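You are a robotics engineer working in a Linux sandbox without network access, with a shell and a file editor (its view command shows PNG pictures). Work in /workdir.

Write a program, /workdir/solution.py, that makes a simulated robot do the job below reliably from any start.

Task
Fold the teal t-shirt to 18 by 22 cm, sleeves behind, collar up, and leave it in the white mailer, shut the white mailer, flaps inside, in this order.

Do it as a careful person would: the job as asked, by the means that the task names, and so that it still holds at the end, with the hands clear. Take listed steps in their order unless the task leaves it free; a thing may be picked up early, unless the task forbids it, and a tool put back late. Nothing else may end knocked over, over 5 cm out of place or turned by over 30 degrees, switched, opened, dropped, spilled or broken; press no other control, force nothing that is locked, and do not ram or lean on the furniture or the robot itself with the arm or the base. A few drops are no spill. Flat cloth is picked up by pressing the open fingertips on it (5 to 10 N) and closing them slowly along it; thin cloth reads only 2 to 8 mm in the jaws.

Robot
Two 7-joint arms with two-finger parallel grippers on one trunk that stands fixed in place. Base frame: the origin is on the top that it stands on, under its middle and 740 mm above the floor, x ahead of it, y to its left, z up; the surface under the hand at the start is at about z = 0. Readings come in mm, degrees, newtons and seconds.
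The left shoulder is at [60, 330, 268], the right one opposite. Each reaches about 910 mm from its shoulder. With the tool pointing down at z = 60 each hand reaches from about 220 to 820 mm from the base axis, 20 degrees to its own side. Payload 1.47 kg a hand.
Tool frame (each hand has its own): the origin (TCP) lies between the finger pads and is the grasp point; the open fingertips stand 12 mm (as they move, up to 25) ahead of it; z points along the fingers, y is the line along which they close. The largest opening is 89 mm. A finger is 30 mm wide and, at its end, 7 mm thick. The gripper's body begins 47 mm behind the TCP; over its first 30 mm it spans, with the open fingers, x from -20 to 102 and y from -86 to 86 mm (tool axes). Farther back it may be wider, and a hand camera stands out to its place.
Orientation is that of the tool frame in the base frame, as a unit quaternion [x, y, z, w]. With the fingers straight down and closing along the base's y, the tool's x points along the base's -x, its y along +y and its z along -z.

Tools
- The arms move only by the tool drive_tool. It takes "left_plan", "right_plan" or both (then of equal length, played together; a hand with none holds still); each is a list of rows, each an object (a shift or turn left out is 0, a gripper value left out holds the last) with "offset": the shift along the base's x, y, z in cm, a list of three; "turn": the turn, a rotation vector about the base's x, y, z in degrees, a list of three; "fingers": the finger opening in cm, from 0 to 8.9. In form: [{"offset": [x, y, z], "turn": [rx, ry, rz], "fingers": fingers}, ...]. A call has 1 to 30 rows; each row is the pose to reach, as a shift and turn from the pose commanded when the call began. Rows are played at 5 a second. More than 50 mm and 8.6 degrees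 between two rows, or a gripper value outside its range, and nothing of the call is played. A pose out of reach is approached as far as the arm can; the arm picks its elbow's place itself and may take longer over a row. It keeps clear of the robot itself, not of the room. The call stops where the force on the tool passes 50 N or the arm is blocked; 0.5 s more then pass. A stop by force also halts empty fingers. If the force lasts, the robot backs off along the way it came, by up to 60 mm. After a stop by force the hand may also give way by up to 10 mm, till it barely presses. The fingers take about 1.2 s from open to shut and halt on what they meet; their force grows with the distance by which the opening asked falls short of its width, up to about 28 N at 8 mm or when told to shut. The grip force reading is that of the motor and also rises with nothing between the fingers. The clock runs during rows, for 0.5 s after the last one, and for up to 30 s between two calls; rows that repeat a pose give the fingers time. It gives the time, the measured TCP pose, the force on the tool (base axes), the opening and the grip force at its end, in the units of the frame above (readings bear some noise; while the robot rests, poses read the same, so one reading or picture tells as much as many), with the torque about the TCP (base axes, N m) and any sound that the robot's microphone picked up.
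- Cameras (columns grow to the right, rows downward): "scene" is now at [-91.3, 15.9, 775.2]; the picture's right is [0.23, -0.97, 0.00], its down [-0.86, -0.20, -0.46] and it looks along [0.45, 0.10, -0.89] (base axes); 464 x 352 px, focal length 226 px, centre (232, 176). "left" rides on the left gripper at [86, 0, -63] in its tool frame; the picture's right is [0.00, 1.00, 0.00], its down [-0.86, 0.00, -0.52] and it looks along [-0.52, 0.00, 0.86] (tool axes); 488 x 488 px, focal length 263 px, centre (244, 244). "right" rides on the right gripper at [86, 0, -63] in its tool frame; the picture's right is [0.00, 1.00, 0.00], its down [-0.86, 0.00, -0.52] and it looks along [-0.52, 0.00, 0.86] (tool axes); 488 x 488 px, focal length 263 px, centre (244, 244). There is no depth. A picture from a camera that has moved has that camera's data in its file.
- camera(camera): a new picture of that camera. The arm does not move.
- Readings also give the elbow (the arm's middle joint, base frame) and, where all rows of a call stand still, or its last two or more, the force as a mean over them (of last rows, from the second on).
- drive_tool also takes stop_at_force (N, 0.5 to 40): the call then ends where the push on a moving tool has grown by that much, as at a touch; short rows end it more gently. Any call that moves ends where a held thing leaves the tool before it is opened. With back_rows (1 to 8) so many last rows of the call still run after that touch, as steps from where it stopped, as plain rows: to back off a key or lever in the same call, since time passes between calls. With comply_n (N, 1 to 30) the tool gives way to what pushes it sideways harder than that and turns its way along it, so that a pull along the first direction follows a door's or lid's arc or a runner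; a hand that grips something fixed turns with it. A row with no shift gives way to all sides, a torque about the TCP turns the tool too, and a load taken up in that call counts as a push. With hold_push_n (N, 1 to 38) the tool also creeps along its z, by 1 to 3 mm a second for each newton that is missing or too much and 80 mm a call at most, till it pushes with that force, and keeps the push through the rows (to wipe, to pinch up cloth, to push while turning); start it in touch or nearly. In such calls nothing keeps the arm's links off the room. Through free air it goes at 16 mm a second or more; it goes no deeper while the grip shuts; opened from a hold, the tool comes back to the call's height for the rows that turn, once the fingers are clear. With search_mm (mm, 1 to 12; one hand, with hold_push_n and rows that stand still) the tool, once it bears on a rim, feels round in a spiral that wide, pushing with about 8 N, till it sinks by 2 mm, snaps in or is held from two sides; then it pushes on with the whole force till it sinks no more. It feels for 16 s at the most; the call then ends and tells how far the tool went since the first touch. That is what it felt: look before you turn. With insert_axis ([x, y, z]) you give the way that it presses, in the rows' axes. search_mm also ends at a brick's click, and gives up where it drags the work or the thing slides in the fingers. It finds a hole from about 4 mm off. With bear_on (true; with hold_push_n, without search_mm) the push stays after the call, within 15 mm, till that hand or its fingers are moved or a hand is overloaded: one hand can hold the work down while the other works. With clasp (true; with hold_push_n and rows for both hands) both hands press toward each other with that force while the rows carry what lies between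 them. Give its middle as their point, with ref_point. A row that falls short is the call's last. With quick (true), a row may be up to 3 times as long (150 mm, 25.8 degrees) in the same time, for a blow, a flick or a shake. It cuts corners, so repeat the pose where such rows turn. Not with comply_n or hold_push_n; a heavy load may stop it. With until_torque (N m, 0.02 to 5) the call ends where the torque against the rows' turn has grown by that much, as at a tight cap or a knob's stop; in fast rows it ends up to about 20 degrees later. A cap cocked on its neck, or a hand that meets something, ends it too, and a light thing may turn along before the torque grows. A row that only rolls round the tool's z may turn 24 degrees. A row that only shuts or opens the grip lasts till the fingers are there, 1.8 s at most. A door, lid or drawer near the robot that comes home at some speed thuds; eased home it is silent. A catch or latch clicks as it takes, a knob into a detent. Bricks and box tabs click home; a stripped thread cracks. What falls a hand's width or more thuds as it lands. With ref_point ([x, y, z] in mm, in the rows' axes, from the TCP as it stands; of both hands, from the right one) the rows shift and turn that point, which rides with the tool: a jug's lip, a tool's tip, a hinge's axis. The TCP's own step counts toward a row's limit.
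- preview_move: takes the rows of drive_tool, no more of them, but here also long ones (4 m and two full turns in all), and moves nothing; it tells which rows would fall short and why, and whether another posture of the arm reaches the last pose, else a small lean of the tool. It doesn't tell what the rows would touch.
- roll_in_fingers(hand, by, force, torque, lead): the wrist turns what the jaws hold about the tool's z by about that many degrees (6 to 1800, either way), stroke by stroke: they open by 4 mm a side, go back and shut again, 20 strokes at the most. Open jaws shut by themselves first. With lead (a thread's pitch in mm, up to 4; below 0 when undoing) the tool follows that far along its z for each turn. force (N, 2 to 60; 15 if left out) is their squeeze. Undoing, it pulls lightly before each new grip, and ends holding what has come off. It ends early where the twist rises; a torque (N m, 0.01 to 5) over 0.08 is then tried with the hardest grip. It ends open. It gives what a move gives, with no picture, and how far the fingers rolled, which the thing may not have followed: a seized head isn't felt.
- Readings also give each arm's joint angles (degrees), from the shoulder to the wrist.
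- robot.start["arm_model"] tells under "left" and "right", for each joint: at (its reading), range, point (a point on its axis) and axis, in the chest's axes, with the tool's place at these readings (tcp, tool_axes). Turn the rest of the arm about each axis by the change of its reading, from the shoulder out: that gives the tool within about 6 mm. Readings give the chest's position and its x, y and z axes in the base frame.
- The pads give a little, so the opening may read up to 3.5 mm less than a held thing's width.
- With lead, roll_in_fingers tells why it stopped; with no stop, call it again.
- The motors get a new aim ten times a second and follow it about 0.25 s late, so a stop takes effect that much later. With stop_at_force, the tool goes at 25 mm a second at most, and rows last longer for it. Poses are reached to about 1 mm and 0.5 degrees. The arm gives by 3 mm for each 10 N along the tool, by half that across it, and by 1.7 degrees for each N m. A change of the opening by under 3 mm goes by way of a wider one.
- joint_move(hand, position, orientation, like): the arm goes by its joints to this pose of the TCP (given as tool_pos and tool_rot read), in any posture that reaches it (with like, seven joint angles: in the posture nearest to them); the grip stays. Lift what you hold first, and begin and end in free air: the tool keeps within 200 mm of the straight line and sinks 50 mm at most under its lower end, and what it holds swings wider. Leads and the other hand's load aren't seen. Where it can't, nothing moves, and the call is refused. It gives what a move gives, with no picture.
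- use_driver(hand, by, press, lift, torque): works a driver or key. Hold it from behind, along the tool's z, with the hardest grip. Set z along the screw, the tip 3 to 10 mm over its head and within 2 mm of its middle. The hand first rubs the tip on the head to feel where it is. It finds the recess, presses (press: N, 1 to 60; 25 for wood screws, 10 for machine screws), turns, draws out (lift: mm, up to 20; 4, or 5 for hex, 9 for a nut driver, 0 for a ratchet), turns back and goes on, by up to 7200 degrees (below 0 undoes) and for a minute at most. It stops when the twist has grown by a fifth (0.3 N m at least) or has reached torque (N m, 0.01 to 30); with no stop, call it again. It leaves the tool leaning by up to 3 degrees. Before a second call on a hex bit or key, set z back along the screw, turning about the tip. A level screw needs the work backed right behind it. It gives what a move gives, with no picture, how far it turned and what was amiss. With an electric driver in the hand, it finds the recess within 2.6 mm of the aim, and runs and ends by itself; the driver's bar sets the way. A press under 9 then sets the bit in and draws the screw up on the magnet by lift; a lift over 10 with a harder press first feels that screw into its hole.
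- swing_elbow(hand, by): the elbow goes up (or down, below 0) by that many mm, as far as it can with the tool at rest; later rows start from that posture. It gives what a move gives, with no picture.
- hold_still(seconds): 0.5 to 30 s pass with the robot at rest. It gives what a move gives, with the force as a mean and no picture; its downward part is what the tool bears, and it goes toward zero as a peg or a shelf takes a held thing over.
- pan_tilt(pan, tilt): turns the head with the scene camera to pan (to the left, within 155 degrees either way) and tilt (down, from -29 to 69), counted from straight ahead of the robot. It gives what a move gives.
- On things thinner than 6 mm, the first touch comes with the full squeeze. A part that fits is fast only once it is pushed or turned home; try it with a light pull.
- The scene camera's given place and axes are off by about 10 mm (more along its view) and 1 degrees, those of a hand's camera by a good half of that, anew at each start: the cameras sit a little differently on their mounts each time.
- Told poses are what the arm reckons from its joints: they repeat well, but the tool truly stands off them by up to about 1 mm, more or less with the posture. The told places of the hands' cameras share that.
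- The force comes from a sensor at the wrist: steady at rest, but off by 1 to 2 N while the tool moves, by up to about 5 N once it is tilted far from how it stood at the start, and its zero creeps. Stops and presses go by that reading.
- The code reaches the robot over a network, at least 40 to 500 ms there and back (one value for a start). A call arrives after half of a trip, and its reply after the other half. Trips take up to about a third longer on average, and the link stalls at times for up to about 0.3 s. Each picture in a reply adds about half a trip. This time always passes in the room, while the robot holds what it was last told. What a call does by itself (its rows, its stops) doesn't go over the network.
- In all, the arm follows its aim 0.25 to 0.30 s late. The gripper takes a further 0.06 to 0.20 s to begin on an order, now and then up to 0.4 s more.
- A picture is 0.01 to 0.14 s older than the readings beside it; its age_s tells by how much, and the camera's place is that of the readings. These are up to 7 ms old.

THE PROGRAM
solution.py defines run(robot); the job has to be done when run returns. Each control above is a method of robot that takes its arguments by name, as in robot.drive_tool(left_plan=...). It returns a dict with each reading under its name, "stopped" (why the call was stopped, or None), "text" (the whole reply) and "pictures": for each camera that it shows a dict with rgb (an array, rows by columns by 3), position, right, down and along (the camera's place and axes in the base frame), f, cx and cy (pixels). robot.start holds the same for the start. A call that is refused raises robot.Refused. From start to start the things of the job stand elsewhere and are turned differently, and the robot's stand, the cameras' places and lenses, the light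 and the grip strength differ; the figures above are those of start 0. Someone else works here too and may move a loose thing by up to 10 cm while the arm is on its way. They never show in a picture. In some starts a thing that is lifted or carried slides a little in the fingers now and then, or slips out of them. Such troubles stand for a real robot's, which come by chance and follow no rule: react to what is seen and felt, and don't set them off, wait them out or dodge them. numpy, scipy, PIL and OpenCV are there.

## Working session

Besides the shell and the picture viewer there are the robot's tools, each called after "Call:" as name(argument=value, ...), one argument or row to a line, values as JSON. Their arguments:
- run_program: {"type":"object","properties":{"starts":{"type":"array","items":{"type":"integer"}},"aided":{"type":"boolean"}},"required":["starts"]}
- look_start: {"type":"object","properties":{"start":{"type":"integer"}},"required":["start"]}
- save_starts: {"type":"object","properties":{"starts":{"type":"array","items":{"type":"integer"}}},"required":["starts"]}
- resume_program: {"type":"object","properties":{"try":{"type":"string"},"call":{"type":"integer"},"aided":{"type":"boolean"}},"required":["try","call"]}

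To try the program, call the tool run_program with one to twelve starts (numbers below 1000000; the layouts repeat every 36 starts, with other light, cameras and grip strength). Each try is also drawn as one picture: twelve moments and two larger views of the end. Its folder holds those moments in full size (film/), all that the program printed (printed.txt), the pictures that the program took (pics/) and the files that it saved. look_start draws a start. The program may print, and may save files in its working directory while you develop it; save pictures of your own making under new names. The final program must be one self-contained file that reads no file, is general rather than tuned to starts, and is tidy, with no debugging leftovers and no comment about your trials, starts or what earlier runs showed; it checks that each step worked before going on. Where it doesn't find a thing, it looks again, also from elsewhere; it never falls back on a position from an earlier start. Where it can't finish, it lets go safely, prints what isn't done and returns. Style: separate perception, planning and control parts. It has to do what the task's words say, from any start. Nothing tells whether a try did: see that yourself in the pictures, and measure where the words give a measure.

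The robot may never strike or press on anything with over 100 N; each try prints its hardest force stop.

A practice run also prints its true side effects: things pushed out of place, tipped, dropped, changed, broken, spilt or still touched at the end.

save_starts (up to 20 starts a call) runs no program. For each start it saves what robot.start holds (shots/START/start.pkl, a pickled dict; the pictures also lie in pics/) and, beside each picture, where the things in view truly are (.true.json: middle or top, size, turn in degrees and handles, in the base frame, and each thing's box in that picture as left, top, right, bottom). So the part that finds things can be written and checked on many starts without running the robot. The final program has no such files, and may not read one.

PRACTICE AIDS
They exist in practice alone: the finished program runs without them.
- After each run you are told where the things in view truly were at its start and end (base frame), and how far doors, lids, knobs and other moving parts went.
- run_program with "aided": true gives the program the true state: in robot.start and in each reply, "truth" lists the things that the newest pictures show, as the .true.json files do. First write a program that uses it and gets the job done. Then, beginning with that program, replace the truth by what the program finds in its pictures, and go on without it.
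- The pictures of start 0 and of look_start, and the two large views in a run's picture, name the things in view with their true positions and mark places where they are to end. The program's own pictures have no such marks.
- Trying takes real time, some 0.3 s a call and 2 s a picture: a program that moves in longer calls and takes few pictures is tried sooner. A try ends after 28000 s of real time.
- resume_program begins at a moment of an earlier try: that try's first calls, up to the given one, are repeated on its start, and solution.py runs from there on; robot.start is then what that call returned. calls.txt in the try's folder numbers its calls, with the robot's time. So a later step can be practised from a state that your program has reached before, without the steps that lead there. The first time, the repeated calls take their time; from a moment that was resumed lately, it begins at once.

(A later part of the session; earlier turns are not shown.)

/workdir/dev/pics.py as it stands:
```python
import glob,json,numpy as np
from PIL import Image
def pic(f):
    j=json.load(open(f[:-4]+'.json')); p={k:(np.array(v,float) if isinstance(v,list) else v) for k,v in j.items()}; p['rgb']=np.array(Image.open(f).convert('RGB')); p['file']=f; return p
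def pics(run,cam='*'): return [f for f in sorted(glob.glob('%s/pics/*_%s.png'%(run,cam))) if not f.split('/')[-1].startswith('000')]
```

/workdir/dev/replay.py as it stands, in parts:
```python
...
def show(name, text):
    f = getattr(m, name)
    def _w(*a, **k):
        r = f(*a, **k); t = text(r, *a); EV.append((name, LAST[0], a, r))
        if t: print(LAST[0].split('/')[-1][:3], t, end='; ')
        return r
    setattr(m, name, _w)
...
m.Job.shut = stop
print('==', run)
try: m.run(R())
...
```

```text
truly, at the end (base frame, mm): white mailer left wall top middle [357.0, 208.0, 60.0], turned to 90.4 degrees (shut 90.0, open 0.0); white mailer left outer wall middle [357.0, 205.0, 31.0], turned to 89.6 degrees (shut 90.0, open 0.0); white mailer left lid wing middle [364.0, 216.0, 34.0], turned to 88.3 degrees (shut 90.0, open 0.0); white mailer left inner wall middle [357.0, 212.0, 31.0], turned to 89.5 degrees (shut 90.0, open 0.0); white mailer lid middle [355.0, 348.0, 57.0], turned to 90.4 degrees (shut 90.0, open 0.0); white mailer tuck flap middle [460.0, 350.0, 29.0], turned to 103.3 degrees (shut 90.0, open 0.0); white mailer front wall middle [469.0, 350.0, 30.0], turned to 89.4 degrees (shut 90.0, open 0.0); white mailer back wall middle [242.0, 347.0, 31.0], turned to 91.1 degrees (shut 90.0, open 0.0); white mailer right wall top middle [354.0, 489.0, 60.0], turned to 89.6 degrees (shut 90.0, open 0.0); white mailer right lid wing middle [361.0, 481.0, 34.0], turned to 90.1 degrees (shut 90.0, open 0.0); white mailer right inner wall middle [354.0, 485.0, 31.0], turned to 89.7 degrees (shut 90.0, open 0.0); white mailer right outer wall middle [354.0, 492.0, 31.0], turned to 89.5 degrees (shut 90.0, open 0.0)
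truly, parts that move: white mailer right lid wing turns from 90 (shut) to 0 (open) degrees: -0 at the start, -0 to 172 on the way, 90.1 at the end; white mailer tuck flap turns from 90 (shut) to 0 (open) degrees: 0 at the start, 0 to 172 on the way, 103.3 at the end; white mailer right wall top turns from 90 (shut) to 0 (open) degrees: 89.6 at the start, 89.6 to 89.6 on the way, 89.6 at the end; white mailer lid turns from 90 (shut) to 0 (open) degrees: -0 at the start, -0.7 to 90.4 on the way, 90.4 at the end; white mailer right outer wall turns from 90 (shut) to 0 (open) degrees: 89.5 at the start, 89.5 to 89.5 on the way, 89.5 at the end; white mailer left lid wing turns from 90 (shut) to 0 (open) degrees: -0 at the start, -1 to 94.4 on the way, 88.3 at the end; white mailer left wall top turns from 90 (shut) to 0 (open) degrees: 89.6 at the start, 89.6 to 90.4 on the way, 90.4 at the end; white mailer front wall turns from 90 (shut) to 0 (open) degrees: 90 at the start, 89.4 to 90 on the way, 89.4 at the end
The shirt lies in the shut mailer, folded to 181 by 227 mm.

start 5050: the program ran to its end; ended at 360 s after 134 calls; force stops 0; side effects: none; picture: runs/034_start5050/film.png
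truly, at the start (base frame, mm): white mailer inside top [316.0, 380.0, 3.0], turned 90.0 degrees; teal t-shirt middle [178.0, -54.0, 26.0], its own corners (two of the hem, then the upper outer ends) [[160.0, -46.0, 1.0], [194.0, -105.0, 1.0], [216.0, -141.0, 5.0], [112.0, 19.0, 1.0]], the middle of its top edge [178.0, -169.0, 1.0], 24% lying open; white mailer middle [320.0, 380.0, 2.0], turned 90.0 degrees; white mailer tuck flap middle [206.0, 380.0, 310.0], turned to 0.0 degrees (shut 90.0, open 0.0); white mailer lid middle [206.0, 380.0, 172.0], turned to -0.0 degrees (shut 90.0, open 0.0); white mailer right wall top middle [320.0, 520.0, 60.0], turned to 89.6 degrees (shut 90.0, open 0.0); white mailer right inner wall middle [320.0, 516.0, 31.0], turned to 89.7 degrees (shut 90.0, open 0.0); white mailer right outer wall middle [320.0, 523.0, 31.0], turned to 89.5 degrees (shut 90.0, open 0.0); white mailer front wall middle [434.0, 380.0, 30.0], turned to 90.0 degrees (shut 90.0, open 0.0); white mailer left wall top middle [320.0, 240.0, 60.0], turned to 89.6 degrees (shut 90.0, open 0.0); white mailer left lid wing middle [206.0, 226.0, 180.0], turned to -0.0 degrees (shut 90.0, open 0.0); white mailer left outer wall middle [320.0, 236.0, 31.0], turned to 89.5 degrees (shut 90.0, open 0.0); white mailer left inner wall middle [320.0, 244.0, 31.0], turned to 89.7 degrees (shut 90.0, open 0.0); white mailer back wall middle [206.0, 380.0, 31.0], turned to 90.0 degrees (shut 90.0, open 0.0); pencil tin middle [345.0, 710.0, 8.0], turned 86.0 degrees; cable box middle [265.0, 710.0, 9.0], turned 90.0 degrees
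truly, at the end (base frame, mm): white mailer left wall top middle [359.0, 189.0, 60.0], turned to 90.4 degrees (shut 90.0, open 0.0); white mailer left outer wall middle [359.0, 185.0, 31.0], turned to 89.6 degrees (shut 90.0, open 0.0); white mailer left lid wing middle [366.0, 196.0, 34.0], turned to 88.1 degrees (shut 90.0, open 0.0); white mailer left inner wall middle [359.0, 192.0, 31.0], turned to 89.6 degrees (shut 90.0, open 0.0); white mailer lid middle [356.0, 329.0, 57.0], turned to 90.4 degrees (shut 90.0, open 0.0); white mailer tuck flap middle [461.0, 331.0, 29.0], turned to 103.3 degrees (shut 90.0, open 0.0); white mailer front wall middle [470.0, 331.0, 30.0], turned to 89.4 degrees (shut 90.0, open 0.0); white mailer back wall middle [243.0, 327.0, 31.0], turned to 91.1 degrees (shut 90.0, open 0.0); white mailer right wall top middle [353.0, 469.0, 60.0], turned to 89.6 degrees (shut 90.0, open 0.0); white mailer right lid wing middle [360.0, 461.0, 34.0], turned to 90.3 degrees (shut 90.0, open 0.0); white mailer right inner wall middle [353.0, 465.0, 31.0], turned to 89.7 degrees (shut 90.0, open 0.0); white mailer right outer wall middle [353.0, 472.0, 31.0], turned to 89.5 degrees (shut 90.0, open 0.0)
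truly, parts that move: white mailer tuck flap turns from 90 (shut) to 0 (open) degrees: 0 at the start, 0 to 172 on the way, 103.3 at the end; white mailer lid turns from 90 (shut) to 0 (open) degrees: -0 at the start, -0.6 to 90.4 on the way, 90.4 at the end; white mailer right wall top turns from 90 (shut) to 0 (open) degrees: 89.6 at the start, 89.6 to 89.6 on the way, 89.6 at the end; white mailer right inner wall turns from 90 (shut) to 0 (open) degrees: 89.7 at the start, 89.7 to 89.7 on the way, 89.7 at the end; white mailer right outer wall turns from 90 (shut) to 0 (open) degrees: 89.5 at the start, 89.5 to 89.5 on the way, 89.5 at the end; white mailer front wall turns from 90 (shut) to 0 (open) degrees: 90 at the start, 89.4 to 90 on the way, 89.4 at the end; white mailer left wall top turns from 90 (shut) to 0 (open) degrees: 89.6 at the start, 89.6 to 90.4 on the way, 90.4 at the end; white mailer left lid wing turns from 90 (shut) to 0 (open) degrees: -0 at the start, -0.8 to 94.8 on the way, 88.1 at the end
The shirt lies in the shut mailer, folded to 190 by 217 mm.

start 60606: the program ran to its end; ended at 498 s after 176 calls; force stops 0; side effects: none; picture: runs/034_start60606/film.png
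truly, at the start (base frame, mm): white mailer inside top [316.0, 380.0, 3.0], turned 90.0 degrees; teal t-shirt middle [178.0, -54.0, 26.0], its own corners (two of the hem, then the upper outer ends) [[160.0, -46.0, 1.0], [194.0, -105.0, 1.0], [216.0, -141.0, 5.0], [112.0, 19.0, 1.0]], the middle of its top edge [178.0, -169.0, 1.0], 24% lying open; white mailer middle [320.0, 380.0, 2.0], turned 90.0 degrees; white mailer tuck flap middle [206.0, 380.0, 310.0], turned to 0.0 degrees (shut 90.0, open 0.0); white mailer lid middle [206.0, 380.0, 172.0], turned to -0.0 degrees (shut 90.0, open 0.0); white mailer right lid wing middle [206.0, 534.0, 180.0], turned to -0.0 degrees (shut 90.0, open 0.0); white mailer left lid wing middle [206.0, 226.0, 180.0], turned to -0.0 degrees (shut 90.0, open 0.0); white mailer right wall top middle [320.0, 520.0, 60.0], turned to 89.6 degrees (shut 90.0, open 0.0); white mailer front wall middle [434.0, 380.0, 30.0], turned to 90.0 degrees (shut 90.0, open 0.0); white mailer right inner wall middle [320.0, 516.0, 31.0], turned to 89.7 degrees (shut 90.0, open 0.0); white mailer right outer wall middle [320.0, 523.0, 31.0], turned to 89.5 degrees (shut 90.0, open 0.0); white mailer left wall top middle [320.0, 240.0, 60.0], turned to 89.6 degrees (shut 90.0, open 0.0); white mailer back wall middle [206.0, 380.0, 31.0], turned to 90.0 degrees (shut 90.0, open 0.0); white mailer left outer wall middle [320.0, 236.0, 31.0], turned to 89.5 degrees (shut 90.0, open 0.0); white mailer left inner wall middle [320.0, 244.0, 31.0], turned to 89.7 degrees (shut 90.0, open 0.0); white mailer left back ear middle [259.0, 240.0, 29.0], turned to 89.8 degrees (shut 90.0, open 0.0)
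truly, at the end (base frame, mm): white mailer left wall top middle [356.0, 199.0, 60.0], turned to 90.5 degrees (shut 90.0, open 0.0); white mailer left outer wall middle [356.0, 196.0, 31.0], turned to 89.6 degrees (shut 90.0, open 0.0); white mailer left lid wing middle [363.0, 207.0, 34.0], turned to 88.0 degrees (shut 90.0, open 0.0); white mailer left inner wall middle [356.0, 202.0, 31.0], turned to 89.7 degrees (shut 90.0, open 0.0); white mailer lid middle [353.0, 339.0, 57.0], turned to 90.4 degrees (shut 90.0, open 0.0); white mailer tuck flap middle [458.0, 341.0, 29.0], turned to 103.3 degrees (shut 90.0, open 0.0); white mailer front wall middle [467.0, 341.0, 30.0], turned to 89.6 degrees (shut 90.0, open 0.0); white mailer back wall middle [240.0, 337.0, 31.0], turned to 91.1 degrees (shut 90.0, open 0.0); white mailer right wall top middle [350.0, 479.0, 60.0], turned to 89.6 degrees (shut 90.0, open 0.0); white mailer right lid wing middle [358.0, 471.0, 34.0], turned to 90.8 degrees (shut 90.0, open 0.0); white mailer right inner wall middle [351.0, 475.0, 31.0], turned to 89.7 degrees (shut 90.0, open 0.0); white mailer right outer wall middle [350.0, 483.0, 31.0], turned to 89.5 degrees (shut 90.0, open 0.0)
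truly, parts that move: white mailer tuck flap turns from 90 (shut) to 0 (open) degrees: 0 at the start, 0 to 172 on the way, 103.3 at the end; white mailer lid turns from 90 (shut) to 0 (open) degrees: -0 at the start, -0.6 to 90.4 on the way, 90.4 at the end; white mailer right lid wing turns from 90 (shut) to 0 (open) degrees: -0 at the start, -0.4 to 172 on the way, 90.8 at the end; white mailer left lid wing turns from 90 (shut) to 0 (open) degrees: -0 at the start, -0.5 to 95.5 on the way, 88 at the end; white mailer right wall top turns from 90 (shut) to 0 (open) degrees: 89.6 at the start, 89.6 to 89.6 on the way, 89.6 at the end; white mailer front wall turns from 90 (shut) to 0 (open) degrees: 90 at the start, 89.6 to 90 on the way, 89.6 at the end; white mailer right inner wall turns from 90 (shut) to 0 (open) degrees: 89.7 at the start, 89.7 to 89.7 on the way, 89.7 at the end; white mailer right outer wall turns from 90 (shut) to 0 (open) degrees: 89.5 at the start, 89.5 to 89.5 on the way, 89.5 at the end
The shirt lies in the shut mailer, folded to 162 by 208 mm.

start 271828: the program ran to its end; ended at 394 s after 140 calls; force stops 0; side effects: none; picture: runs/034_start271828/film.png
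truly, at the start (base frame, mm): white mailer inside top [316.0, 380.0, 3.0], turned 90.0 degrees; teal t-shirt middle [178.0, -54.0, 26.0], its own corners (two of the hem, then the upper outer ends) [[160.0, -46.0, 1.0], [194.0, -105.0, 1.0], [216.0, -141.0, 5.0], [112.0, 19.0, 1.0]], the middle of its top edge [178.0, -169.0, 1.0], 24% lying open; white mailer middle [320.0, 380.0, 2.0], turned 90.0 degrees; white mailer right wall top middle [320.0, 520.0, 60.0], turned to 89.6 degrees (shut 90.0, open 0.0); white mailer tuck flap middle [206.0, 380.0, 310.0], turned to 0.0 degrees (shut 90.0, open 0.0); white mailer front wall middle [434.0, 380.0, 30.0], turned to 90.0 degrees (shut 90.0, open 0.0); white mailer lid middle [206.0, 380.0, 172.0], turned to -0.0 degrees (shut 90.0, open 0.0); white mailer right inner wall middle [320.0, 516.0, 31.0], turned to 89.7 degrees (shut 90.0, open 0.0); white mailer right outer wall middle [320.0, 523.0, 31.0], turned to 89.5 degrees (shut 90.0, open 0.0); white mailer left lid wing middle [206.0, 226.0, 180.0], turned to -0.0 degrees (shut 90.0, open 0.0); white mailer left wall top middle [320.0, 240.0, 60.0], turned to 89.6 degrees (shut 90.0, open 0.0); white mailer left front ear middle [381.0, 240.0, 29.0], turned to 89.8 degrees (shut 90.0, open 0.0); white mailer left outer wall middle [320.0, 236.0, 31.0], turned to 89.5 degrees (shut 90.0, open 0.0); white mailer left inner wall middle [320.0, 244.0, 31.0], turned to 89.7 degrees (shut 90.0, open 0.0); white mailer back wall middle [206.0, 380.0, 31.0], turned to 90.0 degrees (shut 90.0, open 0.0); pencil tin middle [345.0, 710.0, 8.0], turned 86.0 degrees
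truly, at the end (base frame, mm): white mailer left wall top middle [359.0, 191.0, 60.0], turned to 90.4 degrees (shut 90.0, open 0.0); white mailer left outer wall middle [359.0, 188.0, 31.0], turned to 89.6 degrees (shut 90.0, open 0.0); white mailer left lid wing middle [366.0, 199.0, 34.0], turned to 88.3 degrees (shut 90.0, open 0.0); white mailer left inner wall middle [359.0, 195.0, 31.0], turned to 89.5 degrees (shut 90.0, open 0.0); white mailer lid middle [356.0, 331.0, 57.0], turned to 90.4 degrees (shut 90.0, open 0.0); white mailer tuck flap middle [461.0, 333.0, 29.0], turned to 103.3 degrees (shut 90.0, open 0.0); white mailer front wall middle [471.0, 333.0, 30.0], turned to 89.3 degrees (shut 90.0, open 0.0); white mailer back wall middle [243.0, 329.0, 31.0], turned to 91.1 degrees (shut 90.0, open 0.0); white mailer right wall top middle [354.0, 472.0, 60.0], turned to 89.6 degrees (shut 90.0, open 0.0); white mailer right lid wing middle [361.0, 463.0, 34.0], turned to 90.3 degrees (shut 90.0, open 0.0); white mailer right inner wall middle [354.0, 468.0, 31.0], turned to 89.7 degrees (shut 90.0, open 0.0); white mailer right outer wall middle [354.0, 475.0, 31.0], turned to 89.5 degrees (shut 90.0, open 0.0)
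truly, parts that move: white mailer right wall top turns from 90 (shut) to 0 (open) degrees: 89.6 at the start, 89.6 to 89.6 on the way, 89.6 at the end; white mailer tuck flap turns from 90 (shut) to 0 (open) degrees: 0 at the start, 0 to 172 on the way, 103.3 at the end; white mailer front wall turns from 90 (shut) to 0 (open) degrees: 90 at the start, 89.3 to 90 on the way, 89.3 at the end; white mailer lid turns from 90 (shut) to 0 (open) degrees: -0 at the start, -0.6 to 90.4 on the way, 90.4 at the end; white mailer right inner wall turns from 90 (shut) to 0 (open) degrees: 89.7 at the start, 89.7 to 89.7 on the way, 89.7 at the end; white mailer right outer wall turns from 90 (shut) to 0 (open) degrees: 89.5 at the start, 89.5 to 89.5 on the way, 89.5 at the end; white mailer left lid wing turns from 90 (shut) to 0 (open) degrees: -0 at the start, -1 to 96.1 on the way, 88.3 at the end; white mailer left wall top turns from 90 (shut) to 0 (open) degrees: 89.6 at the start, 89.6 to 90.4 on the way, 90.4 at the end
The shirt lies in the shut mailer, folded to 170 by 214 mm.

start 999983: the program ran to its end; ended at 475 s after 173 calls; force stops 0; side effects: none; picture: runs/034_start999983/film.png
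truly, at the start (base frame, mm): white mailer inside top [316.0, 380.0, 3.0], turned 90.0 degrees; teal t-shirt middle [178.0, -54.0, 26.0], its own corners (two of the hem, then the upper outer ends) [[160.0, -46.0, 1.0], [194.0, -105.0, 1.0], [216.0, -141.0, 5.0], [112.0, 19.0, 1.0]], the middle of its top edge [178.0, -169.0, 1.0], 24% lying open; white mailer middle [320.0, 380.0, 2.0], turned 90.0 degrees; white mailer tuck flap middle [206.0, 380.0, 310.0], turned to 0.0 degrees (shut 90.0, open 0.0); white mailer lid middle [206.0, 380.0, 172.0], turned to -0.0 degrees (shut 90.0, open 0.0); white mailer right lid wing middle [206.0, 534.0, 180.0], turned to -0.0 degrees (shut 90.0, open 0.0); white mailer right wall top middle [320.0, 520.0, 60.0], turned to 89.6 degrees (shut 90.0, open 0.0); white mailer front wall middle [434.0, 380.0, 30.0], turned to 90.0 degrees (shut 90.0, open 0.0); white mailer left lid wing middle [206.0, 226.0, 180.0], turned to -0.0 degrees (shut 90.0, open 0.0); white mailer right inner wall middle [320.0, 516.0, 31.0], turned to 89.7 degrees (shut 90.0, open 0.0); white mailer left wall top middle [320.0, 240.0, 60.0], turned to 89.6 degrees (shut 90.0, open 0.0); white mailer back wall middle [206.0, 380.0, 31.0], turned to 90.0 degrees (shut 90.0, open 0.0); white mailer left inner wall middle [320.0, 244.0, 31.0], turned to 89.7 degrees (shut 90.0, open 0.0); white mailer left outer wall middle [320.0, 236.0, 31.0], turned to 89.5 degrees (shut 90.0, open 0.0); pencil tin middle [345.0, 710.0, 8.0], turned 86.0 degrees; cable box middle [265.0, 710.0, 9.0], turned 90.0 degrees
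truly, at the end (base frame, mm): white mailer left wall top middle [356.0, 185.0, 60.0], turned to 89.9 degrees (shut 90.0, open 0.0); white mailer left outer wall middle [356.0, 182.0, 31.0], turned to 89.5 degrees (shut 90.0, open 0.0); white mailer left lid wing middle [363.0, 193.0, 34.0], turned to 88.8 degrees (shut 90.0, open 0.0); white mailer left inner wall middle [356.0, 189.0, 31.0], turned to 89.6 degrees (shut 90.0, open 0.0); white mailer lid middle [354.0, 325.0, 57.0], turned to 90.4 degrees (shut 90.0, open 0.0); white mailer tuck flap middle [459.0, 327.0, 29.0], turned to 103.3 degrees (shut 90.0, open 0.0); white mailer front wall middle [468.0, 327.0, 30.0], turned to 89.3 degrees (shut 90.0, open 0.0); white mailer back wall middle [241.0, 324.0, 31.0], turned to 91.1 degrees (shut 90.0, open 0.0); white mailer right wall top middle [352.0, 466.0, 60.0], turned to 89.6 degrees (shut 90.0, open 0.0); white mailer right lid wing middle [359.0, 457.0, 34.0], turned to 90.4 degrees (shut 90.0, open 0.0); white mailer right inner wall middle [352.0, 462.0, 31.0], turned to 89.7 degrees (shut 90.0, open 0.0); white mailer right outer wall middle [352.0, 469.0, 31.0], turned to 89.5 degrees (shut 90.0, open 0.0)
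truly, parts that move: white mailer tuck flap turns from 90 (shut) to 0 (open) degrees: 0 at the start, 0 to 172 on the way, 103.3 at the end; white mailer lid turns from 90 (shut) to 0 (open) degrees: -0 at the start, -0.6 to 90.4 on the way, 90.4 at the end; white mailer right lid wing turns from 90 (shut) to 0 (open) degrees: -0 at the start, -0.1 to 172 on the way, 90.4 at the end; white mailer right wall top turns from 90 (shut) to 0 (open) degrees: 89.6 at the start, 89.6 to 89.6 on the way, 89.6 at the end; white mailer front wall turns from 90 (shut) to 0 (open) degrees: 90 at the start, 89.3 to 90 on the way, 89.3 at the end; white mailer left lid wing turns from 90 (shut) to 0 (open) degrees: -0 at the start, -0.8 to 99.2 on the way, 88.8 at the end; white mailer right inner wall turns from 90 (shut) to 0 (open) degrees: 89.7 at the start, 89.7 to 89.7 on the way, 89.7 at the end; white mailer left wall top turns from 90 (shut) to 0 (open) degrees: 89.6 at the start, 89.6 to 89.9 on the way, 89.9 at the end
The shirt lies in the shut mailer, folded to 185 by 222 mm.
```

```bash
cd /workdir && cmp solution.py dev/solution_034.py && echo same && python3 dev/final.py pics/m.png 4 runs/034_* && ls runs/034_start144 runs/034_start144/film && python3 - <<'EOF'
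import glob,numpy as np,cv2
T=[]
for d in sorted(glob.glob('/workdir/runs/034_*')):
    f=sorted(glob.glob(d+'/pics/*_left.png'))[-1]; im=cv2.resize(cv2.imread(f),(380,380)); cv2.putText(im,d.split('_')[-1],(3,16),0,.6,(0,0,255),1); T.append(im)
cv2.imwrite('/workdir/pics/m2.png',np.vstack([np.hstack(T[:5]),np.hstack(T[5:])]))
EOF
```

```text
same
034_start144 181 x 214 h90 [[181.0, 210.0], [182.0, 218.0]] filled 0.98
034_start145 177 x 215 h83 [[177.0, 213.0], [178.0, 217.0]] filled 0.97
034_start146 173 x 231 h93 [[173.0, 225.0], [173.0, 237.0]] filled 0.97
034_start147 183 x 217 h85 [[183.0, 211.0], [183.0, 223.0]] filled 0.95
034_start148 179 x 222 h86 [[179.0, 216.0], [178.0, 228.0]] filled 0.94
034_start151 180 x 228 h89 [[180.0, 222.0], [180.0, 235.0]] filled 0.94
034_start271828 170 x 214 h96 [[169.0, 211.0], [170.0, 217.0]] filled 0.99
034_start5050 190 x 216 h82 [[189.0, 214.0], [191.0, 219.0]] filled 0.96
034_start60606 161 x 206 h90 [[162.0, 206.0], [160.0, 206.0]] filled 0.98
034_start999983 185 x 224 h95 [[186.0, 223.0], [184.0, 225.0]] filled 0.95
runs/034_start144:
calls.txt
film
film.png
pics
printed.txt
solution.py

runs/034_start144/film:
00_0s.png
01_17s.png
02_40s.png
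03_62s.png
04_85s.png
05_105s.png
06_131s.png
07_171s.png
08_208s.png
09_254s.png
10_322s.png
11_365s.png
```

View /workdir/pics/m.png

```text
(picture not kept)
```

View /workdir/pics/m2.png

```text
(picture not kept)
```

```bash
cd /workdir && cat > /tmp/rp2.py <<'EOF'
src=open('/workdir/dev/replay.py').read()
src=src.replace("print('==', run)","""show('hem_turned_up', lambda r,*a: r and 'STROKE')
N=[0]
for nm in ('drive_tool','joint_move','pan_tilt','hold_still','camera'):
    def wrapf(f):
        def _w(*a,**k): N[0]+=1; return f(*a,**k)
        return _w
    setattr(R,nm,wrapf(getattr(R,nm)))
print('==', run)""")
exec(src+"\nprint('calls before shut',N[0],'real total',sum(1 for _ in open(run+'/calls.txt')),'pictures left',len(Q))")
EOF
for s in 144 145 146 147 148 151 5050 60606 271828 999983; do python3 /tmp/rp2.py solution.py runs/034_start$s > /tmp/rp_$s.txt 2>&1 & done; wait; cat /tmp/rp_{144,145,146,147,148,151,5050,60606,271828,999983}.txt
```

```text
== runs/034_start144
024 tips; 045 hem; 059 [OK miss 32/800 a85 hem [106   9]]; 059 dv 4; 059 dv 4; 075 strip 178 174 170 162 end 450; 083 half end 244 w 172; CHECK [180. 208.]; CHECK [181. 214.]; 
calls before shut 96 real total 134 pictures left 6
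== runs/034_start145
024 tips; 046 hem; 060 [no miss 1104/800 a89 hem [106 -14]]; 060 shoulders; 070 hem; 082 [OK miss 0/1300 a90 hem [102 -13]]; 082 dv 5; 082 dv 5; 098 strip 162 157 152 151 end 441; 107 half end 241 w 162; CHECK [185. 210.]; CHECK [204. 222.]; Folding anew, as the shirt measures 204 by 222 mm
174 tips; 189 hem; 198 [no miss 1856/800 a90 hem [115 -26]]; 198 hem; 208 [no miss 1680/1050 a88 hem [129 -13]]; 208 tips; 224 shoulders; 233 hem; 238 SWAP; 250 [OK miss 1536/1800 a91 hem [106 -11]]; 250 dv 23; 250 STROKE; 254 dv 19; 254 STROKE; 258 dv 14; 271 strip 169 164 159 154 end 431; 278 half end 246 w 163; CHECK [171. 201.]; CHECK [178. 215.]; 
calls before shut 264 real total 306 pictures left 6
== runs/034_start146
024 tips; 046 hem; 060 [no miss 2624/800 a84 hem [102  -7]]; 060 shoulders; 070 hem; 081 [no miss 2176/1300 a88 hem [121 -25]]; 081 shoulders; 091 hem; 104 [OK miss 0/1800 a87 hem [102 -15]]; 104 dv -1; 104 dv -1; 119 strip 166 159 156 152 end 447; 126 half end 239 w 160; CHECK [166. 214.]; CHECK [172. 230.]; 
calls before shut 130 real total 172 pictures left 6
== runs/034_start147
024 tips; 046 hem; 061 [no miss 944/800 a91 hem [137 -11]]; 061 shoulders; 072 hem; 084 [OK miss 144/1300 a86 hem [121 -15]]; 084 dv 19; 084 STROKE; 090 dv -1; 090 dv -1; 105 strip 162 159 158 156 end 445; 112 half end 235 w 162; CHECK [177. 207.]; CHECK [183. 217.]; 
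calls before shut 117 real total 157 pictures left 6
== runs/034_start148
025 tips; 047 hem; 062 [no miss 1904/800 a85 hem [114   1]]; 062 hem; 074 [OK miss 0/1050 a87 hem [115  -5]]; 074 dv 5; 074 dv 5; 091 strip 164 156 154 152 end 437; 099 half end 239 w 160; CHECK [180. 224.]; CHECK [178. 222.]; 
calls before shut 105 real total 146 pictures left 6
== runs/034_start151
025 tips; 046 tips; 068 shoulders; 078 hem; 089 [OK miss 240/1300 a89 hem [106  -7]]; 089 dv 3; 089 dv 3; 104 strip 160 156 154 152 end 442; 111 half end 252 w 156; CHECK [164. 221.]; CHECK [181. 227.]; 
calls before shut 117 real total 157 pictures left 6
== runs/034_start5050
024 tips; 045 hem; 060 [OK miss 0/800 a85 hem [105  -6]]; 060 dv 4; 060 dv 4; 076 strip 172 166 158 154 end 438; 084 half end 231 w 166; CHECK [171. 208.]; CHECK [190. 217.]; 
calls before shut 96 real total 134 pictures left 6
== runs/034_start60606
024 tips; 045 hem; 060 [no miss 16/800 a85 hem [91 -2]]; 060 tips; 081 shoulders; 091 hem; 097 SWAP; 111 [OK miss 0/1550 a88 hem [100   0]]; 111 dv 4; 111 dv 4; 126 strip 166 166 166 160 end 446; 134 half end 239 w 168; CHECK [168. 214.]; CHECK [162. 208.]; 
calls before shut 134 real total 176 pictures left 6
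== runs/034_start271828
024 tips; 047 hem; 061 [OK miss 256/800 a88 hem [117  -7]]; 061 dv 16; 061 STROKE; 067 dv -4; 067 dv -4; 084 strip 168 162 156 162 end 452; 093 half end 246 w 164; CHECK [169. 211.]; CHECK [170. 214.]; 
calls before shut 100 real total 140 pictures left 6
== runs/034_start999983
024 tips; 045 hem; 060 [no miss 3008/800 a84 hem [ 99 -11]]; 060 shoulders; 070 tips; 088 shoulders; 098 hem; 108 [OK miss 0/1800 a88 hem [102 -15]]; 108 dv -4; 108 dv -4; 123 strip 176 168 162 152 end 451; 130 half end 243 w 168; CHECK [178. 212.]; CHECK [185. 222.]; 
calls before shut 134 real total 173 pictures left 6
```

```bash
cd /workdir && cmp solution.py dev/solution_034.py && echo "same as tested file" && python3 -c "import ast;ast.parse(open('solution.py').read());print('parses')" && wc -l solution.py
```

```text
same as tested file
parses
1519 solution.py
```

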